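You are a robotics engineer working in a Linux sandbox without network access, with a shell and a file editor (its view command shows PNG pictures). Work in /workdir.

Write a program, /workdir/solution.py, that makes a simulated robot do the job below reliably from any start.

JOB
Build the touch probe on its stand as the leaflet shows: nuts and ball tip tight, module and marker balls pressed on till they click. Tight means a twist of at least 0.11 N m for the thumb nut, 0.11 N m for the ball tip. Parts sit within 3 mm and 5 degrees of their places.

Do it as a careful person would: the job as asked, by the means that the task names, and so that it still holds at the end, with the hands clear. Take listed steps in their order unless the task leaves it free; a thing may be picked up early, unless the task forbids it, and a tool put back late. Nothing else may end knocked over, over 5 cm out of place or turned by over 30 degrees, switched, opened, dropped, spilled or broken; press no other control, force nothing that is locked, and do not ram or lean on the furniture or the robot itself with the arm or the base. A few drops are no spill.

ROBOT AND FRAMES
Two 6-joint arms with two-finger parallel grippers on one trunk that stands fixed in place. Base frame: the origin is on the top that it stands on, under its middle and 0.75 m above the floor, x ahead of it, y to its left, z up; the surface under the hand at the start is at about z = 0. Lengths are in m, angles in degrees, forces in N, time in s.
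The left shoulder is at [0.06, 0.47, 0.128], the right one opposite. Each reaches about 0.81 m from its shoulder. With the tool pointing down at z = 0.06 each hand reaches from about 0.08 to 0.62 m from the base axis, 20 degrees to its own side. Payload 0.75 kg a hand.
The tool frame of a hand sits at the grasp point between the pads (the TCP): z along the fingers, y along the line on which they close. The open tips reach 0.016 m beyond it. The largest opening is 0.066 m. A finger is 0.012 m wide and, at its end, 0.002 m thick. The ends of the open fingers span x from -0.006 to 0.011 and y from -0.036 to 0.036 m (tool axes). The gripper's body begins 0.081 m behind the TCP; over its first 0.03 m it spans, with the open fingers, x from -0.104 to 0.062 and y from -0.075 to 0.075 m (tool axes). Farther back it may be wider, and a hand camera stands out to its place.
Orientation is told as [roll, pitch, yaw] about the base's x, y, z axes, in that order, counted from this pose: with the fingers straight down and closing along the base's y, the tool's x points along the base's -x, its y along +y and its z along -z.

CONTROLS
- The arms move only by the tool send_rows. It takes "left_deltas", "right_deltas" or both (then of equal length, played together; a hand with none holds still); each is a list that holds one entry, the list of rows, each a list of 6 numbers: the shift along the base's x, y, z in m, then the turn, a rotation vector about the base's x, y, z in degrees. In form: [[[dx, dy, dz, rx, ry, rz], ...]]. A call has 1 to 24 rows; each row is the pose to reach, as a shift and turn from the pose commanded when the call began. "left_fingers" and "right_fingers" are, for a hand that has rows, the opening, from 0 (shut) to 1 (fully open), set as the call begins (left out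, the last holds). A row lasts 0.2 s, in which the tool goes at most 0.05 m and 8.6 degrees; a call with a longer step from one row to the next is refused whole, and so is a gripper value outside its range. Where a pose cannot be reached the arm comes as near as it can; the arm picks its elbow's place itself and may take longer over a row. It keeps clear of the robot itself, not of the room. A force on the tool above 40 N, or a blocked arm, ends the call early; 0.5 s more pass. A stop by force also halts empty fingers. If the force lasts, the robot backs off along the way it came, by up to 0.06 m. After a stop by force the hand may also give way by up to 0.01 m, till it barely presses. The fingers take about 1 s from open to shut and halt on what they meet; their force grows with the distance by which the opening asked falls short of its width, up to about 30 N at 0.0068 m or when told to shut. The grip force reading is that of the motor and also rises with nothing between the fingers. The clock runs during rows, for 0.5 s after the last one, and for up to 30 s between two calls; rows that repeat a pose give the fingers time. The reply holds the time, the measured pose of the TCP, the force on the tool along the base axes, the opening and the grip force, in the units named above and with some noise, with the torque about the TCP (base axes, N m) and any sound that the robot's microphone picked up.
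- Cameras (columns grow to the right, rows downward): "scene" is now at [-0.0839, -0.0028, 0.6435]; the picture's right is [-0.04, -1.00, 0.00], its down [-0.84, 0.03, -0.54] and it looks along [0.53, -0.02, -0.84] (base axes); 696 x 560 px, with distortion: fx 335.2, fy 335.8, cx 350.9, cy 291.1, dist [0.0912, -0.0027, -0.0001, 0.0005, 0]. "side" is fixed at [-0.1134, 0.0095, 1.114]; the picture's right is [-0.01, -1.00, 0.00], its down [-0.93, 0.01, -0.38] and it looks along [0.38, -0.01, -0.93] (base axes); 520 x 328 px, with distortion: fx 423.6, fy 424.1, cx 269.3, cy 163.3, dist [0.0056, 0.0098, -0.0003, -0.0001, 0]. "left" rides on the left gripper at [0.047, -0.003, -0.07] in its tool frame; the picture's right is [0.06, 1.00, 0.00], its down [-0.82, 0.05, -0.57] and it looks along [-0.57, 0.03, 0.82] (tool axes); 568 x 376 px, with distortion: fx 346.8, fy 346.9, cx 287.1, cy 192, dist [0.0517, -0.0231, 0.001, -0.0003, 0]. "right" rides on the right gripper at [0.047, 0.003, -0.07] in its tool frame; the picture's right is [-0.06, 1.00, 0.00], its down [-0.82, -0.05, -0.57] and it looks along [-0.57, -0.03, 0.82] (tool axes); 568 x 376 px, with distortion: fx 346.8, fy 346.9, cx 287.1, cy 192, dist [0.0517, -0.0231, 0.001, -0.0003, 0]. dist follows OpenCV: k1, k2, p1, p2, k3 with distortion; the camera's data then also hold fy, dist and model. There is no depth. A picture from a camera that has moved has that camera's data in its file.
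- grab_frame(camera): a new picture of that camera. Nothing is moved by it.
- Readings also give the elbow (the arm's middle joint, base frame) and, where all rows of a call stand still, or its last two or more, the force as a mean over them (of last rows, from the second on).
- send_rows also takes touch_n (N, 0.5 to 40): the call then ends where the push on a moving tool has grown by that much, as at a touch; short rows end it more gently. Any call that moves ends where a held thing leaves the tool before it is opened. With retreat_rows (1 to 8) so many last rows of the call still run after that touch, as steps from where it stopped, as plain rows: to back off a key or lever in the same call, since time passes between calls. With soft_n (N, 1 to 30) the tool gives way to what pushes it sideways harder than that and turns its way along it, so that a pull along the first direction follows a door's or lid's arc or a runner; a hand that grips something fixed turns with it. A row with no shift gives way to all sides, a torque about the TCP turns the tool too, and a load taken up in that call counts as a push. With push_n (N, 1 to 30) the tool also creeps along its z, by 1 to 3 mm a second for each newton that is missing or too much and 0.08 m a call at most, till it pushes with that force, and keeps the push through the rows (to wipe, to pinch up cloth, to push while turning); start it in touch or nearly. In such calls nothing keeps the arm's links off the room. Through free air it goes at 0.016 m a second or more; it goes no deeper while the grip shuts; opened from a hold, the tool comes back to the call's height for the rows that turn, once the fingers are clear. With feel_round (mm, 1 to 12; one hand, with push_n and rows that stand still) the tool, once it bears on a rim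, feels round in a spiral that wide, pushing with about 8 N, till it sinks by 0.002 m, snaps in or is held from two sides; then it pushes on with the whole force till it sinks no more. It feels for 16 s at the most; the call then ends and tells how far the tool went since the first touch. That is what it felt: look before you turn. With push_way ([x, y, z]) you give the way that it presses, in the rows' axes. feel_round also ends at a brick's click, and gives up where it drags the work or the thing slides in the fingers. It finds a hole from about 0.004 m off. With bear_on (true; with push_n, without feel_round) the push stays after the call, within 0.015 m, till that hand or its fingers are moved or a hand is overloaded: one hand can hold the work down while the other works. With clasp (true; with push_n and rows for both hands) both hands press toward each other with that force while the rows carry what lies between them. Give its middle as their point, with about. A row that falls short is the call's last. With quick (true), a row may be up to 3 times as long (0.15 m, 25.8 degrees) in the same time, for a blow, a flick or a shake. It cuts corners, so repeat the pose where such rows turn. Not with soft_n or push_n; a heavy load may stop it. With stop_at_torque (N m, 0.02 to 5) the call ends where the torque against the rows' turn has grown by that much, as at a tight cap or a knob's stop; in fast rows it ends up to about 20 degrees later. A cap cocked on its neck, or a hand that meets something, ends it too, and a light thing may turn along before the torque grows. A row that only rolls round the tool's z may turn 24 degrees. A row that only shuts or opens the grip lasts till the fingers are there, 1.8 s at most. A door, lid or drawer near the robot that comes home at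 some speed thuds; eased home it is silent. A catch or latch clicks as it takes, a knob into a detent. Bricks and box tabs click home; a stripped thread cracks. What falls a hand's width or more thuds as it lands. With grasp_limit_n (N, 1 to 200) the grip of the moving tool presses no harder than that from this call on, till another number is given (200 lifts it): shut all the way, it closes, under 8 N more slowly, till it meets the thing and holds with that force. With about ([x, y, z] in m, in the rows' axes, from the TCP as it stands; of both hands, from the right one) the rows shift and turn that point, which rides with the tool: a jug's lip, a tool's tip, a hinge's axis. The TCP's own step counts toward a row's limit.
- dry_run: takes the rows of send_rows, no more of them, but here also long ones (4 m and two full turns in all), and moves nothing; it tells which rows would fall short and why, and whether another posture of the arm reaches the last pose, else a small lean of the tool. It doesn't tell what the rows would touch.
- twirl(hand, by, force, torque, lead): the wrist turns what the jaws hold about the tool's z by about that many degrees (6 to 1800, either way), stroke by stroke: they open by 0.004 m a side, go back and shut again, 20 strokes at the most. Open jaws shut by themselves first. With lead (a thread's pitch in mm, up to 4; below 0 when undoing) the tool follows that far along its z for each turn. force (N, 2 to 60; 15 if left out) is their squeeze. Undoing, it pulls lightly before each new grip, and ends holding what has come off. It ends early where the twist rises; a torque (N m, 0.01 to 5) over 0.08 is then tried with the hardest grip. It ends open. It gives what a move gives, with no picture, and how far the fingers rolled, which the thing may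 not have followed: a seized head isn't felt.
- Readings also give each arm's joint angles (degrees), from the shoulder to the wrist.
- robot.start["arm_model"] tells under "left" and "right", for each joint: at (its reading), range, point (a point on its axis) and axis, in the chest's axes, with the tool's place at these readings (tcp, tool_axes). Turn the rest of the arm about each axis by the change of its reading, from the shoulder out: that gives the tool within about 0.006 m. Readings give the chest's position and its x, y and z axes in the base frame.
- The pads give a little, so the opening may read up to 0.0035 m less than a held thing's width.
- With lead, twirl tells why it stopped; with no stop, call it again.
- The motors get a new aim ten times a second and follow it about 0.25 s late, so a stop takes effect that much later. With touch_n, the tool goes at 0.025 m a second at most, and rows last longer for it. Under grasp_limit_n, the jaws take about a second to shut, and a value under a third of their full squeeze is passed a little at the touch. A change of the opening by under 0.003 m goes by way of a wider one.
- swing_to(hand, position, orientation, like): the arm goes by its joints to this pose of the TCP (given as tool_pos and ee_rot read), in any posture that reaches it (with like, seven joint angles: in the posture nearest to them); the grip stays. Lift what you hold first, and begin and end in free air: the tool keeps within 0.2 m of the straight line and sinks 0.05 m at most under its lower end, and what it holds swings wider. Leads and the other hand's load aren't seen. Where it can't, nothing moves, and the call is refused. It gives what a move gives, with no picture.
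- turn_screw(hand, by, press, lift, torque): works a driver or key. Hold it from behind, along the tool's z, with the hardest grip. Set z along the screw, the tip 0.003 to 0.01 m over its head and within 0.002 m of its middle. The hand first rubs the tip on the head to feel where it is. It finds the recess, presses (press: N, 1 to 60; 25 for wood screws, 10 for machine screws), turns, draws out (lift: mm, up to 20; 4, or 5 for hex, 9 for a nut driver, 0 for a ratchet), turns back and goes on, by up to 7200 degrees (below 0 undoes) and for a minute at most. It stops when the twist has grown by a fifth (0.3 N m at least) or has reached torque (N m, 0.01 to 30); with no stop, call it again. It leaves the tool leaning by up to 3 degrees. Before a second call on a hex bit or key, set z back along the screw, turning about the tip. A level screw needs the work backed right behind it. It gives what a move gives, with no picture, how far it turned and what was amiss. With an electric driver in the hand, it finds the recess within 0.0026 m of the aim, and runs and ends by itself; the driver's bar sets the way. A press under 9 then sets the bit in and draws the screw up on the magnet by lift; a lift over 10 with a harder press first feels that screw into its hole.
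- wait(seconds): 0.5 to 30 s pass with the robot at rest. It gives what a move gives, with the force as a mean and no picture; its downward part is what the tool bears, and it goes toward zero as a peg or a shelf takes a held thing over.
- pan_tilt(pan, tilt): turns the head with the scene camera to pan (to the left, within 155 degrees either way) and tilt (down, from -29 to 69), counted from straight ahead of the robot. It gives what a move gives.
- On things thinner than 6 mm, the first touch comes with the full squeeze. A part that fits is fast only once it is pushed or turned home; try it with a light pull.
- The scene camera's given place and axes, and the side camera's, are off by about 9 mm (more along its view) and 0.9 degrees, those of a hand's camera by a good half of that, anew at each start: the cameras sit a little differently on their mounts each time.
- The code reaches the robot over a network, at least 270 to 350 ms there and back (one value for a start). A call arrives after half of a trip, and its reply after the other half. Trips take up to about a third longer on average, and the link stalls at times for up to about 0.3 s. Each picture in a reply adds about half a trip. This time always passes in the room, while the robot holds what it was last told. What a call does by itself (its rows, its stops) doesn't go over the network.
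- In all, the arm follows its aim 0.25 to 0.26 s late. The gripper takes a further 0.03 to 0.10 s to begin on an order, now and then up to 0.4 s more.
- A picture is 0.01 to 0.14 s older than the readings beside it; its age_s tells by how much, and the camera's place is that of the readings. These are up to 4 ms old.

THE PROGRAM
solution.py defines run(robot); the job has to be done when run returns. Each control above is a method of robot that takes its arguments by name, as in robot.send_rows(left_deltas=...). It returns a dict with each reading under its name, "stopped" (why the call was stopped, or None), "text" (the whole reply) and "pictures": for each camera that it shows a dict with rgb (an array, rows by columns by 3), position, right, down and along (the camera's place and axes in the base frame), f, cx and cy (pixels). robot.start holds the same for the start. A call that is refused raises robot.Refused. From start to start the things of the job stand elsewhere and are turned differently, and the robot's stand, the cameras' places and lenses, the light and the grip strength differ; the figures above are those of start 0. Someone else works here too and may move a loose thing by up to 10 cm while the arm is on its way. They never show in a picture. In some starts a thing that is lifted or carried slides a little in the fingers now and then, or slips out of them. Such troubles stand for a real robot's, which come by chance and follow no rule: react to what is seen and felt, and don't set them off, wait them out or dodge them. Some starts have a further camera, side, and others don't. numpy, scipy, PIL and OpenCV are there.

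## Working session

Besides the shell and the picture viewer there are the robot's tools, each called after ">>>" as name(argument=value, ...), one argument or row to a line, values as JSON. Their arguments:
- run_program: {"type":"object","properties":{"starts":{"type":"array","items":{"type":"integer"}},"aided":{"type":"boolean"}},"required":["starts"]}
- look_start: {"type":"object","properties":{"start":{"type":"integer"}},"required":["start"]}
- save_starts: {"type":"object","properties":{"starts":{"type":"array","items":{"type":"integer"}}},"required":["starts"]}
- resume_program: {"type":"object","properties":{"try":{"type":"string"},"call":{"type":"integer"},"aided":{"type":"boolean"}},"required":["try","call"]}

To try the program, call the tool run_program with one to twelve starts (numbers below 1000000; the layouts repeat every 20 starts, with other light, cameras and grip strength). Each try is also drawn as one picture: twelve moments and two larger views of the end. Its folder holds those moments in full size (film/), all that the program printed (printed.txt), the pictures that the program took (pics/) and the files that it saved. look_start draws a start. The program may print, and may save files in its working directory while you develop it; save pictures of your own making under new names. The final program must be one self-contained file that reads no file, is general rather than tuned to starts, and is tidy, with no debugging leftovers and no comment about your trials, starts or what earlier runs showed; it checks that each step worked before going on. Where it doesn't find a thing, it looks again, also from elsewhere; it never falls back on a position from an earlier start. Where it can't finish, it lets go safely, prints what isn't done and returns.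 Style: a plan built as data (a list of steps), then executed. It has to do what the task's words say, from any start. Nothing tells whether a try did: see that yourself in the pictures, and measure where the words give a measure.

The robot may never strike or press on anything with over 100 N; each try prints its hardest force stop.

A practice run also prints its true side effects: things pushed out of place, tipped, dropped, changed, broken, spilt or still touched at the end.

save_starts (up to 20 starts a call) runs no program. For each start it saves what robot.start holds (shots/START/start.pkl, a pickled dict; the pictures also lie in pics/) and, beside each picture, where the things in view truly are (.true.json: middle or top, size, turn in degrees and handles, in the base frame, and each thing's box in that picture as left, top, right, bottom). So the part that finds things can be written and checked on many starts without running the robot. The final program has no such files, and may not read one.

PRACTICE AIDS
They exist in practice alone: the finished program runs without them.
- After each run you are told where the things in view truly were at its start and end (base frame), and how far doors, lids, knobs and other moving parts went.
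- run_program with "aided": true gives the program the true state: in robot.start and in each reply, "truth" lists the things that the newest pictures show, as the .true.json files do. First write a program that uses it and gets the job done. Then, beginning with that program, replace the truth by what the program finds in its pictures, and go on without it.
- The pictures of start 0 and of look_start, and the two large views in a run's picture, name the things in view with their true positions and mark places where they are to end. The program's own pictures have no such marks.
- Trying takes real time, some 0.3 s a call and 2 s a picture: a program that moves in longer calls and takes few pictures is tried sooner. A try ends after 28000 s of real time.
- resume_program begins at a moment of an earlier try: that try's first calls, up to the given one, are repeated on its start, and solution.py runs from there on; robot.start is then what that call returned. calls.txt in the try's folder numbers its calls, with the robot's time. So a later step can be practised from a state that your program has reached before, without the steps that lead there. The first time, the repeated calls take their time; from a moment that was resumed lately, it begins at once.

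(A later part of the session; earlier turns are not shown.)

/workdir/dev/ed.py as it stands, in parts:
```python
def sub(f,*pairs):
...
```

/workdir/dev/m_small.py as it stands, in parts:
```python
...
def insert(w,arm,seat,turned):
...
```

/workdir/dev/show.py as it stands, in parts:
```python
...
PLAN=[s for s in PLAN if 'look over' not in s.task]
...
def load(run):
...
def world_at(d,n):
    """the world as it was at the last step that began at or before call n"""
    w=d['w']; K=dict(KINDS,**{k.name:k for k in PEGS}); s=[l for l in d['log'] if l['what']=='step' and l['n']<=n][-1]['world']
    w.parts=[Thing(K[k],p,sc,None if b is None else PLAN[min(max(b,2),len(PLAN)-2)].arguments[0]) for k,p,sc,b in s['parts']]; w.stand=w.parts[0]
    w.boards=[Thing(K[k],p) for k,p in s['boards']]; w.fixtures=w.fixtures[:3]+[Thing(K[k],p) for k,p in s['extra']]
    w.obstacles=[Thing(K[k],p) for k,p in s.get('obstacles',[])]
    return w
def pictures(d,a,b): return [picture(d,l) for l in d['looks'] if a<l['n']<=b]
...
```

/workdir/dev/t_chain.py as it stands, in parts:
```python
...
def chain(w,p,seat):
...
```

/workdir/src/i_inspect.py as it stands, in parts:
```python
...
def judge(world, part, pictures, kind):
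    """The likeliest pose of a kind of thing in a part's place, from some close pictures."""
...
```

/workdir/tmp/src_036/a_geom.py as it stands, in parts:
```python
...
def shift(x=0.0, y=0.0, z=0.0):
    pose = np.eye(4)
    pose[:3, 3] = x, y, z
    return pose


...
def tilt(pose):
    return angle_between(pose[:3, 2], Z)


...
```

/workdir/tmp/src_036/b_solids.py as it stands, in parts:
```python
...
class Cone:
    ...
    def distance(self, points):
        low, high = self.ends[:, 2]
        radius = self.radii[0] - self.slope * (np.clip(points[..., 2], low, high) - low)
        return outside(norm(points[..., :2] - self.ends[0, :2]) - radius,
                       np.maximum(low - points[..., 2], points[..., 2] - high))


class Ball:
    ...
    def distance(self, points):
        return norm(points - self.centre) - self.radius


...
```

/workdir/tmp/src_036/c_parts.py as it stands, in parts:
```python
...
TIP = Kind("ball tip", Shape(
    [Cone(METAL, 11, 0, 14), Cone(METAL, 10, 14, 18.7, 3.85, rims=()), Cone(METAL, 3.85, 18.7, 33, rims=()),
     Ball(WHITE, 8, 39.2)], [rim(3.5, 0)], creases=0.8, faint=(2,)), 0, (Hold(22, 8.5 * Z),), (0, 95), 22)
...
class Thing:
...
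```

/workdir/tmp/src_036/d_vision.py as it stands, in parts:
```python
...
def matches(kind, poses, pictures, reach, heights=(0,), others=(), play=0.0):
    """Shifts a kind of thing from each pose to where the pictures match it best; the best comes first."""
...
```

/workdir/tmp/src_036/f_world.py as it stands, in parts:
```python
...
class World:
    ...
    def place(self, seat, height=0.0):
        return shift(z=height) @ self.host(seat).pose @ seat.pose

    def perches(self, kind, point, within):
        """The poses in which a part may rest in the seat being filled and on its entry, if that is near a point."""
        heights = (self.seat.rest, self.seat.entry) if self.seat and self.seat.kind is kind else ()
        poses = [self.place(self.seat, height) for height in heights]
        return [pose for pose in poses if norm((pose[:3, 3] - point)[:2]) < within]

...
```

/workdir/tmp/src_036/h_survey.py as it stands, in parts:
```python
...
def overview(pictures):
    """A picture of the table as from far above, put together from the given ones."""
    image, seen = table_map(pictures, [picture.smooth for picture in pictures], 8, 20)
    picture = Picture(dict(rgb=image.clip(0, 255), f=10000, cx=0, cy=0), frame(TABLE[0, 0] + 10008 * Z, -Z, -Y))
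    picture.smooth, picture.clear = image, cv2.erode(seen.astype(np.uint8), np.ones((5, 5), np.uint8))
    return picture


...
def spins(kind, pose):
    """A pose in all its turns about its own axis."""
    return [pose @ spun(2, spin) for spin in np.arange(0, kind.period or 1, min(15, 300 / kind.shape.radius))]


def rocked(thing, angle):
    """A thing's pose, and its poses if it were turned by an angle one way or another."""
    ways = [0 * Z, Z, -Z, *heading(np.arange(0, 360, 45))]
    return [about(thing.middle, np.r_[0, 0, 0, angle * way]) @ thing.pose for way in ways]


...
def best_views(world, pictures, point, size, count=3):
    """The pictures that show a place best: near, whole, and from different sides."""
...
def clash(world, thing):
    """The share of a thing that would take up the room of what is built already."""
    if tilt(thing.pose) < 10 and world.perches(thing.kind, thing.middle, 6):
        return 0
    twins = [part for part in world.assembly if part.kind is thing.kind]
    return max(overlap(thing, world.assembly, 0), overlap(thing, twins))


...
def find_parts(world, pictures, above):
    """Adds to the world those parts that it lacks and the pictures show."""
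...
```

```bash
cd /workdir && python dev/calls.py 036_start228 1213 1238 | cut -c1-230; cat src/j_grasp.py | sed -n 1,150p
```

```text
1214 2922.0 move<fly 12 [  -5.1   31.1 -172. ] got [  -7.7   30.9 -166.8] z77.1 o65.4 g0 F [0.4, -0.1, 1.9] {'fingers': 1.0} 
1216 2925.1 move<fly 8 [35.8 26.3 27.2] got [32.  27.5 22.8] z99.9 o65.4 g0 F [-2.8, 4.6, -1.0] {'fingers': 1.0} 
1218 2935.1 move<fly 15 [ 65.8 -35.  -34.2] got [ 67.5 -35.6 -31.4] z68.5 o44.0 g0 F [-1.0, 0.2, 1.3] {'fingers': 0.67} 
1219 2938.0 land<land 10 [ -2.6   0.6 -13. ] got [ -1.3   0.9 -15.4] z53.1 o44.0 g0 F [-1.2, 0.0, 0.3]  
1221 2941.5 land<land 10 [-26.    4.  -13.4] got [-27.1   3.7 -12.7] z40.4 o35.8 g0 F [-1.9, 1.4, 0.6] {'fingers': 0.55} 
1222 2944.4 land<land 10 [  0.5   0.1 -15.3] got [  2.1   1.2 -13.7] z26.7 o35.8 g0 F [1.3, 0.3, 4.9]  
1223 2947.9 land<land 13 [-0.6 -0.3 -0.9] got [-1.  -0.7 -0.1] z26.6 o35.7 g0 F [5.3, -3.0, 6.6]  
1224 2949.5 set_fingers<pick_up 2 [0. 0. 0.] got [ 0.5  1.8 -1.5] z25.1 o20.3 g33 F [2.1, -0.8, 6.1] {'fingers': 0.0} 
1225 2951.8 move<back_off 7 [ 3.1  1.5 47.6] got [-0.7  1.4 29. ] z54.1 o20.3 g33 F [-0.5, -0.3, -4.2]  
1226 2957.3 move<fly 22 [-100.6   65.2   -2.3] got [-97.9  62.7  18.4] z72.5 o20.3 g33 F [0.2, -1.0, 1.2]  
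1227 2960.2 land<land 10 [ -0.7  -0.2 -15.1] got [ -0.4  -0.6 -15.8] z56.7 o20.3 g34 F [0.5, -0.3, 1.4]  
1229 2963.9 land<land 10 [  3.1   1.8 -28.5] got [  2.2   2.2 -28.5] z28.2 o20.3 g33 F [-0.2, -1.7, 1.5]  
1230 2965.4 lower<sink 3 [ 0.1 -0.  -3.1] got [ 0.3  0.1 -2.7] z25.5 o20.3 g32 F [0.1, -1.5, 0.4]  
1231 2966.7 lower<sink 2 [ 0.  -0.  -2.2] got [ 0.   0.1 -1.4] z24.1 o20.3 g33 F [0.8, -1.2, 1.7]  
1232 2968.0 lower<sink 2 [ 0.  -0.  -2.2] got [ 0.1 -0.2 -0.9] z23.2 o20.3 g33 F [-1.0, 0.7, 5.1]  
1233 2969.3 lower<sink 2 [ 0.  -0.  -2.2] got [ 0.3 -0.1 -0.1] z23.1 o20.3 g33 F [-2.8, 0.4, 9.1]  
1234 2971.2 set_fingers<let_go 2 [0. 0. 0.] got [-0.3 -0.6 -3. ] z20.1 o36.2 g0 F [0.1, -0.6, 4.0] {'fingers': 0.55} 
1235 2973.5 move<back_off 7 [-13.8 -11.8  46.7] got [-13.5  -6.7  37.7] z57.8 o36.2 g0 F [0.9, -0.4, -2.9]  
1236 2978.1 move<fly 18 [ 36.3 -84.5 183.3] got [ 34.8 -89.4 186.5] z244.3 o65.8 g0 F [-2.8, 5.2, -2.3] {'fingers': 1.0} 
1238 2986.2 move<fly 23 [  -4.3   32.  -133.2] got [  -3.8   31.4 -137.3] z107.0 o65.8 g0 F [2.2, -4.9, 0.1] {'fingers': 1.0} 
from i_inspect import *

# ---------------------------------------------------------------- picking up

PAD = np.array([2.5, 0, 12])  # the spot between the fingertips that takes hold
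HOVER = 40.0  # how far from a part the hand takes its last look at it
PEEKING = 44  # the opening through which the camera sees a part from there
HOPELESS = 38  # the cost of a grasp that is sure to run into something
Grasp = namedtuple("Grasp", "cost grip width arm opening goal", defaults=[None] * 5)
COST = attrgetter("cost")


def awkwardness(world, arm, pose, opening, part, lift=HOVER):
    """How ill a tool pose suits the arm and the things round it."""
    if pose[2, 2] > -0.5 and pose[2, 3] < 130:
        return np.inf
    q, raised = arm.solve(pose), arm.solve(shift(z=lift) @ pose)
    spare = min(arm.linkage.leeway(q, opening), arm.linkage.leeway(raised, opening))
    if spare < 0:
        return np.inf
    balls = arm.balls(q, opening)
    if (balls[:, 2] - balls[:, 3]).min() < -2:
        return np.inf
    large = balls[balls[:, 3] > 7]
    approach = [large + np.r_[offset, 0] for offset in (-HOVER * pose[:3, 2], 25 * Z, 55 * Z, 90 * Z)]
    gaps = world.gaps(np.concatenate([balls, *approach]), [part])
    return (3 * np.exp(-spare / 10) + 6 * np.exp(-spare / 1.5)
            + np.sum(4 * np.exp(-gaps.clip(-8) / 1.5) + 0.5 * np.exp(-gaps.clip(0) / 8))
            + world.overreach(balls) / 8 + norm(pose[:3, 3] - arm.linkage.shoulder) / 300 + abs(q[5]) / 400)


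def fouling(part, pose, opening):
    """How badly the hand would meet the part itself, other than with the fingertips, on its way to a pose."""
    balls = hand_balls(round(opening))
    balls = balls[balls[:, 2] < -3]
    way = (pose, shift(z=20) @ pose, shift(z=45) @ pose, pose @ shift(z=-HOVER))
    gap = (part.distance(np.array([moved(stop, balls[:, :3]) for stop in way])) - balls[:, 3]).min()
    return 4 * np.exp(-max(gap, -8) / 1.5)


@lru_cache(maxsize=None)
def symmetries(kind):
    """The turns after which a kind of part looks the same."""
    spins = [spun(2, angle) for angle in range(0, 360, kind.period or 15)]
    return spins + [kind.flip @ spin for spin in spins] * kind.reversible


def grips(kind, leans):
    """Ways to hold a kind of part, with the hand leaning from its axis by each of some angles."""
    def grip(hold, side, lean):
        spot = hold.spot if abs(lean) < 90 else np.where(Z, np.minimum(kind.shape.middle, hold.spot), hold.spot)
        return inv(view_pose(spot, hold.direction + side, lean, PAD))

    return [Grasp(abs(wrap(lean, 180)) / 15 + rank, grip(hold, side, lean), hold.width)
            for lean in leans for rank, hold in enumerate(kind.holds) for side in (-90, 90)[:1 + (kind.period == 120)]]


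def end_grips(kind):
    """Ways to hold a lying part by its two ends."""
    across = shift(*kind.shape.middle) @ spun(0, 90)
    return [Grasp(0, inv(across @ view_pose((0, 0, 0), 0, lean, PAD)), kind.shape.height)
            for lean in range(0, kind.period or 1, 30)]


def best_put(world, part, grasp, goals, lift):
    """Completes a grasp with the easiest way to put the part at one of the goals."""
    def put(cost, goal):
        cost += awkwardness(world, grasp.arm, goal @ inv(grasp.grip), grasp.width + 6, part, lift)
        return grasp._replace(cost=grasp.cost + cost, goal=goal)

    return min((put(cost, goal @ turned) for cost, goal in goals for turned in symmetries(part.kind)), key=COST)


def plan_grasp(world, arms, part, ways, goals, lift):
    """The best way to take a part to one of the goals, each of which comes with a cost."""
    kind, best = part.kind, Grasp(np.inf)
    if not kind.period:
        part.pose = frame(part.pose[:3, 3], part.pose[:3, 2], Z if 3 < tilt(part.pose) < 177 else X)
    resting = shift(z=np.clip(-world.hovering(part), 0, 6)) @ part.pose

    def take(arm, grasp, turned, room):
        grip, opening = grasp.grip @ turned, grasp.width + room
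        cost = grasp.cost + (room < 10) * 1.5 + awkwardness(world, arm, resting @ inv(grip), opening, part)
        if cost < HOPELESS:
            pose = part.pose @ inv(grip)
            cost += fouling(part, pose, opening) + 5 * sum(norm(step_between(pose, old)) < 25 for old in world.tried)
            hover, spread = arm.solve(pose @ shift(z=-HOVER)), max(opening, PEEKING)
            cost += HOPELESS * (arm.linkage.leeway(hover, spread) < 0)
            cost += 4 * np.exp(-max(world.gaps(arm.balls(hover, spread), [part]).min(), -8) / 4)
        return Grasp(cost, grip, grasp.width, arm, min(opening, WIDEST))

    takes = [min((take(arm, grasp, turned, room) for turned in symmetries(kind) for room in (14, 7)), key=COST)
             for arm in arms for grasp in ways]
    for grasp in sorted(takes, key=COST):
        if grasp.cost + 1.5 < best.cost:
            best = min(best, best_put(world, part, grasp, goals, lift), key=COST)
    return best


def load_pose(arm):
    arm.load.pose = arm.pose @ arm.grip
    return arm.load.pose


def height_over(arm, goal):
    return moved(load_pose(arm), arm.load.kind.shape.middle)[2] - moved(goal, arm.load.kind.shape.middle)[2]


def sink(arm, goal, height, stride=15):
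    """Lowers the held part till it is at a height over its goal or bears on something; returns its height."""
    for _ in range(16):
        above = height_over(arm, goal)
        if above < height or arm.push > TOUCH or arm.clicked:
            break
        arm.lower(np.clip(0.8 * (above - height) - 4, 2.2, stride))
    return height_over(arm, goal)


def pick_up(world, part, grasp):
    """Takes a part and lifts it clear; tells whether the hand has it."""
    arm = grasp.arm
    hover = part.pose @ inv(grasp.grip) @ shift(z=-HOVER)
    world.tried.append(part.pose @ inv(grasp.grip))
    world.travel(arm, shift(z=15) @ hover, max(grasp.opening, PEEKING))
    arm.land(hover)
    seen = Thing(part.kind, part.pose)
    _, share = track(seen, arm.look(), doubts(1, 0.5, 1), [other for other in world.parts if other is not part], 5)
    if share < max(0.5 - 0.05 * part.tries, 0.3) or seen.score < LIKELY - 0.1:
        return False
    part.pose = seen.pose
    pose = part.pose @ inv(grasp.grip)
    arm.land(shift(z=15) @ pose, grasp.opening)
    if any(norm(arm.land(pose) * [1, 1, 0.7]) < allowed for allowed in (1.1, 1.4, 2, 3)):
        arm.set_fingers(0)
        width = arm.opening
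        if -5 < width - grasp.width < 3.5:
            arm.load, arm.grip, arm.clicked = part, inv(arm.pose) @ part.pose, False
            arm.grip[1, 3] = grasp.grip[1, 3]
            tops = [other.top for other in world.assembly if norm((other.middle - part.middle)[:2]) < 45]
            arm.back_off((35 + max([part.bottom] + tops) - part.bottom) * Z)
            if arm.opening > min(width, grasp.width) - 3:
                return True
            sink(arm, part.pose, 0, stride=5)
    let_go(arm, grasp.opening)
    return False


def let_go(arm, opening, distance=HOVER):
    """Opens the hand and draws it back."""
    arm.load = None
```

```bash
cd /workdir && cat src/h_survey.py; sed -n 150,170p src/j_grasp.py; cat tmp/t100.py; cat tmp/t101.py
```

```text
from g_calibrate import *

# ---------------------------------------------------------------- finding the parts

SURVEY = (  # where the left hand looks (x, y) and with which yaw; the right hand mirrors it
    (210, 50, -80), (480, 50, -50), (350, 150, -80), (500, 260, -60), (220, 260, -100), (350, 380, -80),
    (220, 480, -100), (360, 560, -80), (500, 480, -50), (500, 550, 50), (360, 480, 80), (220, 550, 90),
    (220, 320, 90), (360, 260, 70), (510, 350, 30), (490, 120, -10), (210, 90, 20))
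TABLE = np.stack(np.meshgrid(np.arange(640.0, 64, -1), np.arange(680.0, -680, -1), [0.0], indexing="ij"), -1)[:, :, 0]
SIGNAL_COLOURS = {MODULE: GREEN, STEM: RED, BUSH: TEAL, NUT: BRASS}
LOOK_ALIKES = (TIP, CELL, MARKER)
ASKEW = (30, 60, 120, 150)  # tilts of a part that has fallen against something
HEIGHT_ERRORS = (-8, -4, 0, 4, 8)
LIKELY, SURE = 0.3, 0.5  # scores of a match that is worth a closer look, and of one that leaves no doubt


def table_map(pictures, images, height, steepness):
    """Lays images, one for each picture, on the table; the greater the steepness, the more steep views count."""
    total, weight = 0, np.zeros(TABLE.shape[:2], np.float32)
    coarse = cv2.resize(TABLE, None, fx=0.125, fy=0.125, interpolation=cv2.INTER_AREA) + height * Z
    for picture, image in zip(pictures, images):
        share = ((picture.eye[2] - height) / norm(coarse - picture.eye)) ** steepness
        pixels, share = (cv2.resize(layer.astype(np.float32), weight.shape[::-1])
                         for layer in (picture.pixels(coarse), share))
        share *= cv2.remap(picture.clear, pixels, None, cv2.INTER_NEAREST)
        laid = cv2.remap(image, pixels, None, cv2.INTER_LINEAR, borderMode=cv2.BORDER_REPLICATE)
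        total, weight = total + np.atleast_3d(laid) * share[..., None], weight + share
    return total / (weight[..., None] + 1e-30), weight > 1e-9


def overview(pictures):
    """A picture of the table as from far above, put together from the given ones."""
    image, seen = table_map(pictures, [picture.smooth for picture in pictures], 8, 20)
    picture = Picture(dict(rgb=image.clip(0, 255), f=10000, cx=0, cy=0), frame(TABLE[0, 0] + 10008 * Z, -Z, -Y))
    picture.smooth, picture.clear = image, cv2.erode(seen.astype(np.uint8), np.ones((5, 5), np.uint8))
    return picture


def oddness(picture):
    """How much each pixel differs from its surroundings."""
    small = cv2.resize(picture.smooth.clip(0, 255).astype(np.uint8), None, fx=0.25, fy=0.25)
    usual = cv2.resize(cv2.medianBlur(small, 13), picture.clear.shape[::-1])
    return np.minimum(np.abs(picture.smooth - usual).max(2), 60) / 60


def peaks(response, least, count):
    """The places on the table where a response is greatest."""
    response = cv2.GaussianBlur(response.astype(np.float32), (0, 0), 4)
    tops = (response >= cv2.dilate(response, np.ones((15, 15), np.uint8))) & (response > least)
    columns, rows = cv2.connectedComponentsWithStats(tops.astype(np.uint8))[3][1:].astype(int).T
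    return TABLE[rows, columns][np.argsort(-response[rows, columns])[:count]]


def spins(kind, pose):
    """A pose in all its turns about its own axis."""
    return [pose @ spun(2, spin) for spin in np.arange(0, kind.period or 1, min(15, 300 / kind.shape.radius))]


def rocked(thing, angle):
    """A thing's pose, and its poses if it were turned by an angle one way or another."""
    ways = [0 * Z, Z, -Z, *heading(np.arange(0, 360, 45))]
    return [about(thing.middle, np.r_[0, 0, 0, angle * way]) @ thing.pose for way in ways]


def resting_poses(world, kind, point, tilts=None, step=20):
    """Poses in which a kind of thing may rest, with its middle over a point."""
    poses = []
    for lean in tilts or kind.rests:
        if lean % 180:
            turns = [spun(2, yaw) @ spun(1, lean) @ spun(2, spin)
                     for yaw in range(0, 180 if kind.reversible and lean == 90 else 360, step)
                     for spin in range(0, kind.period or 1, 90 if kind.period == 180 else 20)]
        else:
            turns = spins(kind, spun(1, lean))
        for rotation in turns:
            thing = Thing(kind, rotation)
            poses.append(shift(*(point - thing.middle)[:2], world.floor(point) - thing.bottom) @ rotation)
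    return poses


def best_views(world, pictures, point, size, count=3):
    """The pictures that show a place best: near, whole, and from different sides."""
    around = point + size * np.r_[heading(np.arange(0, 360, 60)), [Z]] + 8 * Z
    shown = {picture: picture.shows(around, world.assembly + world.obstacles).mean() for picture in pictures}
    chosen = []
    for _ in range(count):
        def merit(picture):
            apart = min([angle_between(picture.eye - point, other.eye - point) for other in chosen] + [35])
            return shown[picture] ** 3 * (apart + 8) * (min(angle_between(picture.eye - point, Z), 30) + 25) \
                * picture.scale(point) ** 1.5
        left = [picture for picture in pictures if picture not in chosen and shown[picture] > 0.6]
        chosen += sorted(left, key=merit)[-1:]
    return chosen


def overlap(thing, others, slack=12):
    """The share of a thing's core that lies within another thing, give or take some slack in height."""
    core = moved(thing.pose, 0.5 * (thing.kind.shape.corners[::4] + thing.kind.shape.middle))
    return max([0] + [np.mean(other.distance(core + (other.middle - thing.middle).clip(-slack, slack) * Z) < 0)
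                      for other in others])


def clash(world, thing):
    """The share of a thing that would take up the room of what is built already."""
    if tilt(thing.pose) < 10 and world.perches(thing.kind, thing.middle, 6):
        return 0
    twins = [part for part in world.assembly if part.kind is thing.kind]
    return max(overlap(thing, world.assembly, 0), overlap(thing, twins))


def large_things(world, above, kind):
    """The best match for a large, flat kind of thing in each stretch of the table."""
    return [matches(kind, resting_poses(world, kind, np.array([340, y, 0]), [0])[::1 + 5 * (kind in (RING, PLATE))],
                    [above], 270 - 0.75 * kind.shape.radius)[0] for y in range(-440, 441, 220)]


def find_boards(world, pictures, above):
    for board in sorted(large_things(world, above, BOARD), key=lambda board: -board.score):
        if board.score > 0.42 and not overlap(board, world.boards):
            board.pose = above.fit([board], np.diag([9, 9, 1e-4, 1e-4, 1e-4, 4]))[0] @ board.pose
            turns = [board.pose @ spun(2, yaw) for yaw in range(0, 360, 90)]
            near = best_views(world, pictures, board.middle, 90, 4) or [above]
            world.fixtures.append(max((matches(kind, turns, near, 3, play=0.8)[0] for kind in PEGS),
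                                      key=lambda pegs: pegs.score))
            world.boards.append(board)


def look_over(world):
    """A picture from the head camera, whose pose is put right by the stand and the boards."""
    world.clear_hands()
    head, stand = world.look_with_head(), world.stand
    head.pose = shift(*(stand.middle - matches(STAND, [stand.pose], [head], 45)[0].middle)) @ head.pose
    for reach in (10, 5):
        head.pose = inv(head.fit([stand, *world.boards], doubts(10, 1), reach=reach)[0]) @ head.pose
    return head


def note_table(world):
    """Keeps the head camera's picture of the table, against which a part that goes astray will show."""
    world.earlier = look_over(world)
    return True


def arrivals(world, size):
    """The places where the head camera shows something of a size that is new and no known part."""
    head = look_over(world)
    unknown = np.ones_like(head.clear)
    for part in world.parts:
        for solid in part.kind.shape.solids:
            cv2.fillConvexPoly(unknown, cv2.convexHull(head.pixels(moved(part.pose, solid.corners)).astype(int)), 0)
    darker = np.interp((world.earlier.smooth - head.smooth)[..., 0], (12, 50), (0, 1))
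    laid, _ = table_map([head], [darker * cv2.erode(unknown, np.ones((7, 7)))], size / 2, 0)
    return peaks(cv2.GaussianBlur(laid, (0, 0), 0.4 * size), 0.25, 2)


def find_obstacles(world, pictures):
    """Finds what stands behind the work area with the head camera, then more exactly in the hands' pictures."""
    def best_match(kind, x, y, views, reach):
        poses = [shift(x, y) @ spun(2, yaw) @ spun(1, kind.rests[0]) for yaw in OBSTACLES[kind]]
        return matches(kind, poses, views, reach, play=2)[0]

    def refined(guess):
        near = best_views(world, pictures, guess.pose[:3, 3] - 40 * X, 25, 4)
        guess, doubt = best_match(guess.kind, *guess.pose[:2, 3], near + 2 * [head], 25), doubts([5, 5, 0.1], 0.01, 4)
        for view in 2 * [head, *near]:
            motion, doubt, _ = view.fit([guess], doubt + doubts([1, 1, 0], 0, 0.5), world.obstacles, reach=8)
            guess.pose = motion @ guess.pose
        return matches(guess.kind, [guess.pose], near + 4 * [head], 0, play=2)[0]

    head, world.obstacles = look_over(world), []
    for kind in OBSTACLES:
        guesses = [best_match(kind, world.stand.middle[0] + WORK_DEPTH + x, y, [head], 50)
                   for x in (10, 100) for y in range(-540, 541, 90)]
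        best = max(map(refined, sorted(guesses, key=SCORE)[-10:]), key=SCORE)
        if best.score > LIKELY:
            world.obstacles.append(best)


def plausibility(world, thing):
    """A factor for a match's score, by how likely a part is to be found so."""
    fallen, lean = thing.kind in world.fallen, tilt(thing.pose)
    errors = sum(thing.kind is phantom.kind and norm(thing.middle - phantom.middle) < 20 for phantom in world.phantoms)
    remote = (thing.middle - world.stand.middle)[0] > WORK_DEPTH
    return (1 if lean < 10 else 0.92 if fallen or lean < 125 else 0.7) * 0.85 ** min(errors, 3) * 0.9 ** remote


def find_parts(world, pictures, above):
    """Adds to the world those parts that it lacks and the pictures show."""
    def places(kind, thorough):
        if kind in SIGNAL_COLOURS:
            layer = above.layers[SIGNAL_COLOURS[kind] + 2].astype(np.float32)
            points = peaks(layer - cv2.morphologyEx(layer, cv2.MORPH_OPEN, np.ones((41, 41))), 30, 16)
        else:
            points = peaks(odd, 0.15, 300) if thorough or not kind.bulky else []
        points = [point for point in points if (point - world.stand.middle)[0] < TABLE_DEPTH
                  and min(thing.distance(point + 10 * Z) for thing in world.parts + world.fixtures[:3]) > 3]
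        return points + [thing.middle * [1, 1, 0] for thing in (large_things(world, above, kind) if kind.bulky else [])]

    def on_stand(kind):
        """Places on the stand and close beside it."""
        across = np.arange(-4, 5) * 1.6 * reach(kind)
        grid = np.array(list(itertools.product(across, across, [0])))
        return moved(world.stand.pose, grid[norm(grid) < 80 + kind.shape.size]) * [1, 1, 0]

    def reach(kind):
        return np.clip(0.8 * kind.shape.size, 13, 20)

    def recognise(kind, foot, poses):
        views = best_views(world, pictures, foot, 0.8 * kind.shape.radius, 4)
        if len(views) < 2:
            return []
        near = [other for other in world.parts + world.obstacles if other.distance(foot) < 100]
        found = matches(kind, poses[::1 + 4 * (kind in (RING, PLATE))], views, reach(kind), HEIGHT_ERRORS, near, 0.8)
        if kind in world.fallen and not kind.bulky and LIKELY - 0.06 < found[0].score < SURE:
            found = matches(kind, rocked(found[0], 20), views, 5, HEIGHT_ERRORS[1:-1], near, 0.8)[:1] + found
        for thing in found[:10]:
            thing.score *= plausibility(world, thing)
        return sorted(found[:10], key=lambda thing: -thing.score)[:4]

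    def candidates(kind, thorough):
        fallen = thorough and kind in world.fallen
        tilts = kind.rests if fallen or (thorough and not kind.bulky) else [0]
        spots = [(point, tilts) for point in places(kind, thorough)]
        spots += [(point, kind.rests + ASKEW) for point in on_stand(kind) if fallen]
        guesses = [(point + world.floor(point) * Z,
                    resting_poses(world, kind, point, leans, 20 if len(leans) < 4 else 30)) for point, leans in spots]
        guesses += [(pose[:3, 3], spins(kind, pose)) for pose in world.perches(kind, world.stand.middle, 100)]
        return [thing for foot, poses in guesses for thing in recognise(kind, foot, poses)]

    odd = table_map(pictures, [oddness(picture) for picture in pictures], 13, 2)[0]
    for thorough in (False, True):
        for kinds in ((RING, PLATE, STAR), SIGNAL_COLOURS, LOOK_ALIKES):
            found = [thing for kind in kinds if world.lacking(kind) for thing in candidates(kind, thorough)]
            for thing in sorted(found, key=lambda thing: -thing.score):
                wanted = thing.score > (LIKELY if thorough else SURE) and world.lacking(thing.kind)
                if wanted and not overlap(thing, world.loose) and not clash(world, thing):
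                    world.parts.append(thing)


def survey(world):
    """Looks over the whole table with both hands and finds the loose parts anew."""
    pictures = []
    for arm in sorted(world.arms, key=lambda arm: arm not in world.busy):
        side = np.sign(arm.linkage.shoulder[1])
        for x, y, yaw in SURVEY:
            pictures += world.look_at(arm, np.array([x, side * y, 0]), 300, side * yaw + world.whim(25), 10)
    above = overview(pictures)
    if not world.boards:
        find_boards(world, pictures, above)
    find_obstacles(world, pictures)
    world.parts = world.assembly
    find_parts(world, pictures, above)
    arm.load = None
    arm.set_fingers(opening)
    arm.back_off(-distance * unit(arm.pose[:3, 2] * [1, 1, 2.5]))
import sys; sys.path.insert(0,'dev')
from show import *
import re
for spec in sys.argv[1:]:
    run,a,b=spec.split(':'); d=load(run); done=set()
    for l in d['log']:
        if l['what']=='step': n0=l['n']; i=l['i']
        if l['what']=='note' and l['text'].startswith('judge') and int(a)<=l['n']<=int(b) and l['n'] not in done:
            done.add(l['n']); w=world_at(d,n0); kind=[k for k in KIT if k.name.split()[-1]==l['text'].split()[1]][0]; w.seat=PLAN[i].arguments[0]; w.fallen={kind}
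            at=np.array([float(x) for x in re.findall(r'-?\d+\.?\d*',l['text'])[:3]]); P=pictures(d,n0,l['n'])[-2:]
            part=min([o for o in w.loose if o.kind is kind],key=lambda o:norm(o.middle-at)); part.tries=2; t=time.time()
            r=judge(w,part,P,kind); print(l['n'],r.middle,round(tilt(r.pose)),round(r.score,2),in_place(w,r,w.seat),f'{time.time()-t:.0f}s |',l['text'][l['text'].index('tilt'):])
import sys; sys.path.insert(0,'dev')
from show import *
ims=[]
for arg in sys.argv[2:]:
    run,a,b,xyz=arg.split(':'); d=load(run)
    for p in pictures(d,int(a),int(b))[:4]:
        at=np.array([float(v) for v in xyz.split(',')]); ims.append(draw(p,[],300/float(sys.argv[1])/p.scale(at),crop=300,at=at,text=f'{run[-3:]} {p.n}',g=.6))
save(ims,4)
```

```bash
cd /workdir && python tmp/t101.py 260 036_start227:1005:1022:332,-55,160 && cat src/m_turn.py
```

```text
from l_screw import *

# ---------------------------------------------------------------- making a part easy to take

MEETINGS = [shift(230, y, z) @ spun(0, lean) @ spun(2, spin)
            for y in (-80, 0, 80) for z in (200, 250) for lean in (-90, 90) for spin in range(0, 360, 20)]


def handy_grasp(world, part):
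    """The best way to set a part down upright or, failing that, on its side; None if there is no way."""
    kind = part.kind
    ways = [(grips(kind, range(-130, 131, 10) if kind.bulky else range(-60, 61, 10)), steady_tilts(kind))]
    if tilt(part.pose) > 125:
        ways.append((grips(kind, (-140, -130, 130, 140)), [90]))
    elif tilt(part.pose) > 60:
        sideways = grips(kind, [side * lean for side in (-1, 1) for lean in (70, 90, 110)]) + end_grips(kind)
        ways.append((ways[0][0] if kind.bulky else sideways, kind.rests[1:2]))
    grasps = [plan_grasp(world, [arm], part, held, free_places(world, arm, part, tilts), HOVER)
              for arm in world.arms for held, tilts in ways]
    return min((grasp for grasp in grasps if grasp.cost < HOPELESS), default=None,
               key=lambda grasp: grasp.cost + 15 * (60 < tilt(grasp.goal) < 125))


def taking_over(world, giver):
    """The best way for the other hand to take a held part from its upper side, and where the hands meet for that."""
    def cost(arm, grip, goal):
        return sum(awkwardness(world, arm, goal @ inv(grip) @ shift(z=-back), WIDEST, part, 0) for back in (0, 120))

    part, taker = giver.load, next(arm for arm in world.arms if arm is not giver)
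    width, taken = part.kind.holds[0].width, moved(inv(giver.grip), PAD)
    ways = [way.grip @ turned for way in grips(part.kind, [0]) for turned in symmetries(part.kind)]
    return min((Grasp(cost(giver, giver.grip, goal) + cost(taker, grip, goal), grip, width, taker, width + 16, goal)
                for grip in ways if norm(moved(inv(grip), PAD) - taken) > 25 for goal in MEETINGS), key=COST)


def hand_over(world, giver, grasp):
    """Passes the held part to the other hand."""
    part, taker = giver.load, grasp.arm
    world.busy.add(taker)
    world.fly(taker, grasp.goal @ inv(grasp.grip) @ shift(z=-120), grasp.opening)
    world.fly(giver, carrying(giver, grasp.goal, 0) @ shift(z=-120))
    giver.advance(carrying(giver, grasp.goal, 0))
    try:
        taker.advance(load_pose(giver) @ inv(grasp.grip))
        taker.set_fingers(0)
        if -5 < taker.opening - grasp.width < 3.5:
            taker.load, taker.grip = part, grasp.grip
    finally:
        free = giver if taker.load else taker
        let_go(free, grasp.opening, 120)


def make_handy(world, part):
    """Sets a part down where and how it is easier to take."""
    if part.kind.bulky and tilt(part.pose) > 150:
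        grasp = plan_grasp(world, world.arms, part, grips(part.kind, (170, 180, 190)), [(0, part.pose)], HOVER)
        if grasp.cost < HOPELESS and pick_up(world, part, grasp):
            passing = taking_over(world, grasp.arm)
            if passing.cost < HOPELESS:
                hand_over(world, grasp.arm, passing)
            put_aside(world, next(arm for arm in world.arms if arm.load))
    else:
        grasp = handy_grasp(world, part)
        if grasp and pick_up(world, part, grasp):
            set_down(world, grasp.arm, grasp.goal)
```

View /workdir/tmp/a.png

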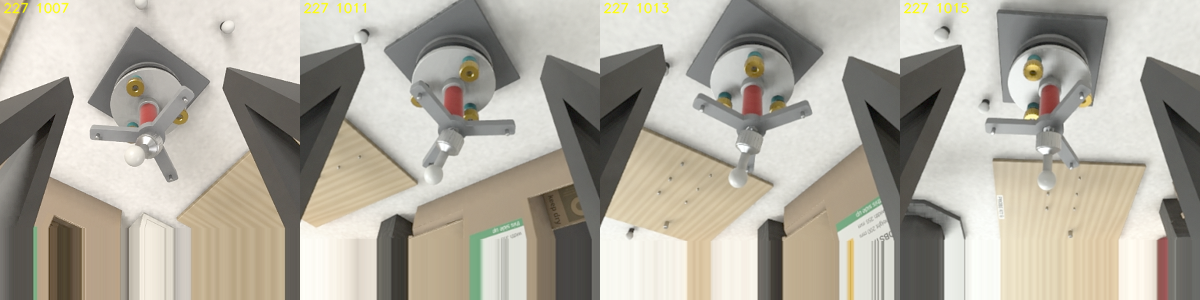

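```bash
cd /workdir && cat dev/ed.py && python - <<'EOF'
import sys; sys.path.insert(0,'dev')
from ed import sub
sub('src/h_survey.py',
"""        guesses += [(pose[:3, 3], spins(kind, pose)) for pose in world.perches(kind, world.stand.middle, 100)]
""",
"""        guesses += [(pose[:3, 3], spins(kind, pose) + rocked(Thing(kind, pose), COCKED) * fallen)
                    for pose in world.perches(kind, world.stand.middle, 100)]
""",
"""HEIGHT_ERRORS =""",
"""COCKED = 25  # the tilt of a part that has fallen on the entry of its seat
HEIGHT_ERRORS =""")
EOF
cat > tmp/t120.py <<'EOF'
import sys; sys.path.insert(0,'dev')
from show import *
import h_survey
d=load('036_start227')
for n0,a,b in ((1005,1009,1022),(1030,1034,1047),(1095,1108,1122),(1129,1133,1146)):
    w=world_at(d,n0); w.seat=PLAN[19].arguments[0]; w.fallen={TIP}
    w.parts=[p for p in w.parts if p.kind is not TIP]
    P=pictures(d,a,b); t=time.time()
    for pose in w.perches(TIP,w.stand.middle,100):
        views=best_views(w,P,pose[:3,3],0.8*TIP.shape.radius,4)
        near=[o for o in w.parts if o.distance(pose[:3,3])<100]
        f=matches(TIP,rocked(Thing(TIP,pose),25),views,20,HEIGHT_ERRORS,near,0.8)[:2]
        print(len(P),len(views),[(x.middle,round(tilt(x.pose)),round(x.score,2),clash(w,x)) for x in f])
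    find_parts(w,P,overview(P))
    print(n0,[(p.middle,round(tilt(p.pose)),round(p.score,2)) for p in w.parts if p.kind is TIP],f'{time.time()-t:.0f}s')
EOF
python tmp/t120.py
```

```text
def sub(f,*pairs):
    f='/workdir/src/'+f if '/' not in f else f; s=open(f).read()
    for a,b in zip(pairs[::2],pairs[1::2]):
        if isinstance(a,tuple):
            assert s.count(a[0])==1,(s.count(a[0]),a[0]); i=s.index(a[0]); j=s.index(a[1],i+1) if a[1] else len(s); s=s[:i]+b+s[j:]
        else:
            assert s.count(a)==1,(s.count(a),a); s=s.replace(a,b)
    open(f,'w').write(s)
6 4 [(array([331.74, -62.74, 166.79]), 25, np.float32(0.5), 0), (array([325.29, -53.71, 166.79]), 25, np.float32(0.33), 0)]
6 4 [(array([331.15, -62.42, 165.39]), 25, np.float32(0.48), 0), (array([338.65, -71.79, 165.39]), 25, np.float32(0.31), 0)]
1005 [(array([331.74, -62.12, 166.79]), 25, np.float64(0.5))] 45s
6 4 [(array([331.25, -63.38, 166.74]), 25, np.float32(0.47), 0), (array([334.48, -60.15, 166.74]), 25, np.float32(0.31), 0)]
6 4 [(array([331.25, -62.41, 165.34]), 25, np.float32(0.47), 0), (array([331.25, -54.28, 165.34]), 0, np.float32(0.3), 0)]
1030 [(array([331.88, -62.13, 166.74]), 25, np.float64(0.48))] 45s
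6 4 [(array([331.25, -62.31, 167.04]), 25, np.float32(0.51), 0), (array([325.96, -55.25, 167.04]), 25, np.float32(0.32), 0)]
6 4 [(array([331.32, -61.76, 165.64]), 25, np.float32(0.48), 0), (array([325.76, -55.09, 165.64]), 25, np.float32(0.31), 0)]
1095 [(array([331.87, -61.76, 165.64]), 25, np.float64(0.51))] 50s
6 4 [(array([331.21, -62.25, 166.71]), 25, np.float32(0.52), 0), (array([332.46, -47.25, 166.71]), 25, np.float32(0.33), 0)]
6 4 [(array([331.85, -62.56, 165.31]), 25, np.float32(0.51), 0), (array([331.25, -47.41, 165.31]), 25, np.float32(0.34), 0)]
1129 [(array([331.21, -62.25, 166.71]), 25, np.float64(0.48))] 49s
```

```bash
cd /workdir && cat dev/t_chain.py | head -40; cat > tmp/t121.py <<'EOF'
import sys; sys.path.insert(0,'dev')
from show import *
from t_chain import chain
d=load('036_start227')
w=world_at(d,1005); w.seat=PLAN[19].arguments[0]; w.fallen={TIP}
w.parts=[p for p in w.parts if p.kind is not TIP]
P=pictures(d,1009,1022)
for k in (3,5,7,9):
    pose=rocked(Thing(TIP,w.place(w.seat,5)),28)[k]; pose=shift(*(w.place(w.seat,6)[:3,3]-pose[:3,3]))@pose
    part=Thing(TIP,pose,0.5); w.parts.append(part); part.tries=1
    print(part.middle); chain(w,part,w.seat); w.parts.remove(part)
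pose=w.perches(TIP,w.stand.middle,100)[0]
f=matches(TIP,rocked(Thing(TIP,pose),25),P[:4],20,HEIGHT_ERRORS,w.parts,0.8)[0]; w.parts.append(f); f.tries=1
r=judge(w,f,[P[0],P[2]],TIP); print(r.middle,tilt(r.pose),r.score,clash(w,r))
EOF
python tmp/t121.py; sed -n 1,400p src/d_vision.py | grep -n "def " ; sed -n '/def fit/,/return/p' src/d_vision.py; sed -n '/^def matches/,$p' src/d_vision.py
```

```text
"""plans the recovery of parts fallen at random: python dev/t_chain.py SEED COUNT"""
import sys; sys.path.insert(0,'/workdir/dev')
from show import *
SE=[s.arguments[0] for s in PLAN if s.action is build_in]
f='/workdir/tmp/worlds.pkl'
if not os.path.exists(f):
    D=[]
    for run in sorted(glob.glob('/workdir/runs/033*')):
        d=pickle.load(open(run+'/data.pkl','rb')); d['log']=[l for l in d['log'] if l['what']=='step' and len(l['world']['parts'])>1][:1]; D.append(d)
    pickle.dump(D,open(f,'wb'))
D=pickle.load(open(f,'rb')); PICS=pickle.load(open('/workdir/shots/0/start.pkl','rb'))['pictures']
def make(seed):
    rng=np.random.default_rng(seed); d=D[rng.integers(len(D))]
    r=FakeRobot(); r.start=dict(d['start'],pictures=PICS); d['w']=World(r); w=world_at(d,1e9); i=rng.integers(len(SE))
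    for seat in SE[:i+1]:
        c=[p for p in w.loose if p.kind is seat.kind]
        if not c: c=[Thing(seat.kind,shift(300,-300))]; w.parts+=c
        p=c[0]
        if seat is not SE[i]: p.pose,p.seat=w.place(seat),seat
    w.seat=seat; start=p.middle*[1,1,0]
    for _ in range(500):
        u=rng.choice([0,rng.uniform(),1],p=[.15,.45,.4]); at=start+(w.stand.middle*[1,1,0]-start)*u+rng.normal(0,60,3)*[1,1,0]
        poses=resting_poses(w,p.kind,at,[rng.choice([r for r in p.kind.rests if r!=45]+[p.kind.rests[1]])]); p.pose=poses[rng.integers(len(poses))]
        pts=moved(p.pose,np.r_[p.kind.shape.corners,p.kind.shape.patches[:,:3]])
        if min(o.distance(pts).min() for o in w.parts+w.boards+w.fixtures+w.obstacles if o is not p)>-1.2 and at[0]>90: return w,p,seat
def chain(w,p,seat):
    out=[]
    for tries in range(1,7):
        g=plan_grasp(w,w.arms,p,grips(p.kind,range(-20,21,10)),[(0,w.place(seat,seat.lowest))],seat.entry-seat.lowest+CLEARANCE+8)
        if g.cost<=min(13+2*tries,24): return out+[f'direct {g.cost:.0f}']
        h=handy_grasp(w,p)
        if not h: return out+[f'direct {g.cost:.0f}' if g.cost<=24 else f'NONE {g.cost:.0f}']
        out.append(f"{h.cost:.0f}/l{180-tilt(h.grip):.0f}/w{h.width:.0f}/t{tilt(h.goal):.0f}")
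        p.pose=h.goal if tilt(h.goal)>60 else resting_poses(w,p.kind,h.goal[:3,3]*[1,1,0],[0])[0]
    return out+['LOOP']
if __name__=='__main__':
    for seed in (range(int(sys.argv[1]),int(sys.argv[1])+int(sys.argv[2])) if len(sys.argv)==3 else map(int,sys.argv[1].split(','))):
        w,p,seat=make(seed); head=f"{seed} {p.kind.name} at {p.middle.round()} rel {(p.middle-w.stand.middle)[:2].round()} t{tilt(p.pose):.0f}"; t=time.time()
        print(head,'|',*chain(w,p,seat),f'{time.time()-t:.0f}s',flush=True)
[333.03 -63.5  165.64]
[344.11 -52.42 165.64]
[333.03 -41.34 165.6 ]
[321.95 -52.42 165.6 ]
[331.33 -62.66 166.04] 27.911679666632384 0.5584048628807068 0
11:def doubts(place, lean, spin=None):
19:    def __init__(self, shot, pose=None):
28:    def eye(self):
31:    def cover_fingers(self, tool, opening):
37:    def pixels(self, points):
43:    def ground(self, pixels, height):
50:    def scale(self, point):
54:    def shows(self, points, others=()):
66:    def cast(self):
74:    def smooth(self):
79:    def grain(self, blur):
87:    def layers(self):
92:    def trace(self, thing, others=()):
105:    def tally(self, layers, pixels, weights, reach):
119:    def scores(self, thing, offsets, others=(), play=0.0):
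136:    def edge_offsets(self, pixels, normals, reach):
151:    def fit(self, things, doubt, others=(), reach=4.0, pivot=None):
172:def colour_layers(image):
174:    def rising(value, low, high):
192:def matches(kind, poses, pictures, reach, heights=(0,), others=(), play=0.0):
    def fit(self, things, doubt, others=(), reach=4.0, pivot=None):
        """The motion that lays the things' edges on those of the picture, the doubt left, and the share that fits."""
        pivot = things[0].middle if pivot is None else pivot
        others = [other for other in others if other not in things]
        step, prior = np.zeros(6), np.linalg.inv(doubt)
        for span in np.geomspace(reach, 1.5, 7):
            shifted = [Thing(thing.kind, about(pivot, step) @ thing.pose) for thing in things]
            traces = [self.trace(thing, shifted + others) for thing in shifted]
            points, pixels, normals, weights = (np.concatenate([trace[i] for trace in traces]) for i in range(4))
            if len(points) < 12:
                return np.eye(4), doubt, 0.0
def matches(kind, poses, pictures, reach, heights=(0,), others=(), play=0.0):
    """Shifts a kind of thing from each pose to where the pictures match it best; the best comes first."""
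    scale = max(picture.scale(poses[0][:3, 3]) for picture in pictures)
    across = np.linspace(-reach, reach, 2 * min(int(reach * scale) + 1, 70) + 1)
    offsets = np.stack(np.meshgrid(across, across, heights), -1).reshape(-1, 3)
    straying = 0.01 * (norm(offsets) / (reach + 1)) ** 2
    found = []
    for pose in poses:
        scores = np.mean([picture.scores(Thing(kind, pose), offsets, others, play) for picture in pictures], 0)
        found.append(Thing(kind, shift(*offsets[np.argmax(scores - straying)]) @ pose, scores.max()))
    return sorted(found, key=lambda thing: -thing.score)
```

```bash
cd /workdir && sed -n '/^class Arm/,$p' src/e_arm.py
```

```text
class Arm:
    """One arm with its hand camera. Poses are true ones: the readings as corrected by calibration."""

    def __init__(self, robot, side):
        self.robot, self.side = robot, side
        self.linkage = Linkage(robot.start, side)
        self.clicked = False  # whether a catch was heard to take, and not to come loose since
        self.read(robot.start)
        self.sag, self.landings = SAG, 0
        self.aim, self.astray = self.q + SAG, True  # the commanded joint angles, and whether the robot's differ
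        self.given_mount = inv(self.linkage.tool(self.q)) @ Picture(robot.start["pictures"][side]).pose
        self.set_errors(np.zeros(18))
        self.load, self.grip = None, None
        self.casts = []

    def set_errors(self, errors):
        """Takes the errors of the joints' zeros, of the camera's mount and of the shoulder's place."""
        self.offsets = errors[:6]
        self.mount = self.given_mount @ nudge(errors[6:12])
        self.footing = about(self.linkage.shoulder, errors[12:])

    def tool(self, q):
        return self.footing @ self.linkage.tool(q + self.offsets)

    def solve(self, pose):
        return self.linkage.solve(inv(self.footing) @ pose) - self.offsets

    def nearest(self, pose):
        """Joint angles within their range that come near to a pose."""
        q = self.solve(pose)
        return np.clip(q + max(JOINT_LOW[2] - q[2], 0) * np.array([0, -0.5, 1, 0, -0.5, 0]), JOINT_LOW, JOINT_HIGH)

    @property
    def pose(self):
        return self.tool(self.q)

    @property
    def holding(self):
        return self.load is not None and self.opening > 3

    @property
    def push(self):
        """The force with which the hand bears down."""
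        return self.force[2]

    @property
    def yaw(self):
        """The way in which the hand camera looks."""
        return bearing(-self.pose[:3, 0])

    def balls(self, q, opening):
        """Balls that fill the hand and the forearm at these joint angles."""
        elbow, wrist, tool = (self.footing @ link for link in self.linkage.frames(q + self.offsets))
        hand = hand_balls(round(opening))
        forearm = np.c_[np.linspace(elbow[:3, 3], wrist[:3, 3], 6)[2:-1], np.full(3, 38)]
        return np.r_[np.c_[moved(tool, hand[:, :3]), hand[:, 3]], forearm]

    def read(self, reply):
        pose = shift(*(1000 * np.array(reply[self.side + "_tool_pos"])))
        pose[:3, :3] = Rotation.from_euler("xyz", reply[self.side + "_ee_rot"], degrees=True).as_matrix()
        self.q = self.linkage.solve(pose @ DOWN)
        self.opening = 1000 * reply[self.side + "_opening"]
        self.force = np.array(reply[self.side + "_ft_force"])
        sound = str(reply.get("heard"))
        self.clicked = "pop" not in sound and (self.clicked or "snap" in sound or "click" in sound)
        self.reply = reply
        if reply.get("stopped") or "out of reach" in reply["text"]:
            self.aim, self.astray = self.q + SAG, True

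    def renew_aim(self):
        """Tells the robot the commanded pose, from which it counts the rows."""
        pose, self.astray = self.linkage.tool(self.aim), False
        angles = Rotation.from_matrix((pose @ inv(DOWN))[:3, :3]).as_euler("xyz", degrees=True)
        try:
            self.read(self.robot.swing_to(hand=self.side, position=(pose[:3, 3] / 1000).tolist(),
                                          orientation=angles.tolist(), like=self.reply[self.side + "_joint angles"]))
        except self.robot.Refused:
            self.astray = True

    def send(self, aims, opening=None, **options):
        """Plays a list of commanded joint angles as rows; tells whether they ran without the stop asked for."""
        fingers = {} if opening is None else {self.side + "_fingers": float(np.clip(opening / WIDEST, 0, 1))}
        while len(aims):
            if self.astray:
                self.renew_aim()
            aims = [row for start, end in zip([self.aim, *aims], aims) for row in self.rows_between(start, end)]
            start, batch, aims = self.linkage.tool(self.aim), aims[:24], aims[24:]
            rows = [(step_between(start, self.linkage.tool(aim)) * ROW_UNITS).tolist() for aim in batch]
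            reply = self.robot.send_rows(**{self.side + "_deltas": [rows]}, **fingers, **options)
            stopped, self.aim = reply["stopped"], batch[-1]
            self.read(reply)
            if (self.load and not self.holding) or (stopped and not options):
                raise Mishap
            if stopped:
                return False
        return True

    def rows_between(self, start, end):
        """Splits a step into ones that a row may take."""
        if np.allclose(start[:5], end[:5]):
            count = 1 + int(abs(end[5] - start[5]) / 23)
        else:
            step = step_between(self.linkage.tool(start), self.linkage.tool(end))
            count = 1 + int(max(norm(step[:3]) / 45, max(norm(step[3:]), np.abs(end - start).max() / 2) / 8.2))
        stops = np.linspace(start, end, 1 + count)
        return [end] if count == 1 else [row for pair in zip(stops, stops[1:]) for row in self.rows_between(*pair)]

    def paced(self, way, pace):
        """Rows along a way through joint angles, with a gentle start and end."""
        fine = np.concatenate([np.linspace(a, b, 12) for a, b in zip(way, way[1:])])
        poses = [self.linkage.tool(q) for q in fine]
        steps = np.array([step_between(a, b) for a, b in zip(poses, poses[1:])])
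        length = np.r_[0, np.cumsum(np.maximum(norm(steps[:, :3]) / pace, norm(steps[:, 3:]) / 8) + 1e-9)]
        speeds = np.full(1, 0.25)
        while speeds.sum() < length[-1]:
            count = np.arange(len(speeds) + 1)
            speeds = np.minimum(np.minimum(0.4 * (count + 1), 0.3 * (count[::-1] + 0.7)), 1)
        marks = np.cumsum(speeds) * length[-1] / speeds.sum()
        return list(np.array([np.interp(marks, length, joint) for joint in fine.T]).T)

    def move(self, way, opening=None, pace=45.0):
        """Goes by way of the given joint angles, with commands that allow for the joints' friction."""
        change = way[-1] - (self.q if len(way) == 1 else way[-2])
        lead = self.sag + np.where(np.abs(change) > 0.03, np.sign(change) * STICTION, 0)
        self.landings = 0
        self.send(self.paced([self.aim] + [q + lead for q in way], pace), opening)

    def back_off(self, offset, opening=None):
        """Goes a short way in a straight line."""
        shares = np.linspace(0, 1, 2 + int(norm(offset) / 14))
        self.move([self.nearest(shift(*(share * offset)) @ self.pose) for share in shares], opening, 12)

    def advance(self, pose):
        """Goes to a pose along the fingers' direction, in stages that tell how far the joints lag."""
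        for back in (90, 55, 28, 0):
            wanted = self.nearest(pose @ shift(z=-back))
            self.move([wanted], pace=12)
            self.sag = self.sag + 0.7 * (wanted - self.q).clip(-1, 1)

    def land(self, pose, opening=None, free=True):
        """Swings up and comes straight down to a pose; returns by how much the fingertips miss it.

        The joints then always arrive from the same side, so they lag much as they did the last time.
        Where the way may not be free, only the miss to the side tells of that lag.
        """
        rows = [self.nearest(shift(z=16 * share) @ pose) + share * LIFTING + self.sag + LANDING_LAG
                for share in (1, 0.7, 0.45, 0.27, 0.14, 0.06, 0)]
        self.send(rows[:1] * (1 if self.push < TOUCH - 1 else 4) + [rows[0] + SWING] * 2 + rows, opening)
        miss = moved(self.pose, FINGER_TIP * Z) - moved(pose, FINGER_TIP * Z)
        self.landings += 1
        if self.astray or (free and norm(self.force) > BLOCKED):
            raise Mishap
        if free:
            self.sag = self.sag + max(self.landings ** -0.7, 0.4) * (self.nearest(pose) - self.q)
        else:
            self.sag = self.sag + 0.35 * (self.solve(shift(*-miss[:2].clip(-2, 2)) @ self.pose) - self.q)
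        self.sag = self.sag.clip(SAG - 1.8, SAG + 1.8)
        return miss

    def lower(self, depth):
        """Goes on straight down."""
        way = [self.aim + self.solve(shift(z=-down) @ self.pose) - self.q for down in np.linspace(0, depth, 4)]
        self.send(self.paced(way, 5))

    def press(self, spot, force):
        """Presses down by so many newtons more with a spot of the tool."""
        heights = np.array([moved(self.tool(self.q + joint), spot)[2] for joint in 0.01 * np.eye(6)])
        levers = (heights - moved(self.pose, spot)[2]) / (0.01 * RAD) / 1000
        self.send(np.linspace(self.aim, self.aim - force * levers / STIFFNESS / RAD, 4)[1:])

    def relax(self, lag=0.0):
        """Takes the strain out of the arm, but for some lag of the joints."""
        self.send(np.linspace(self.aim, self.q + self.sag + lag, 4)[1:])

    def set_fingers(self, opening, **options):
        self.send([self.aim] * 2, opening, **options)

    def look(self):
        picture = Picture(self.robot.grab_frame(camera=self.side)["pictures"][self.side])
        picture.arm, picture.q = self, self.linkage.solve(picture.pose @ inv(self.given_mount))
        self.q = picture.q
        picture.pose = self.pose @ self.mount
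        picture.cover_fingers(self.pose, self.opening)
        self.casts = (self.casts + [picture.cast])[:15]
        picture.cast = np.median(self.casts, 0)
        return picture
```

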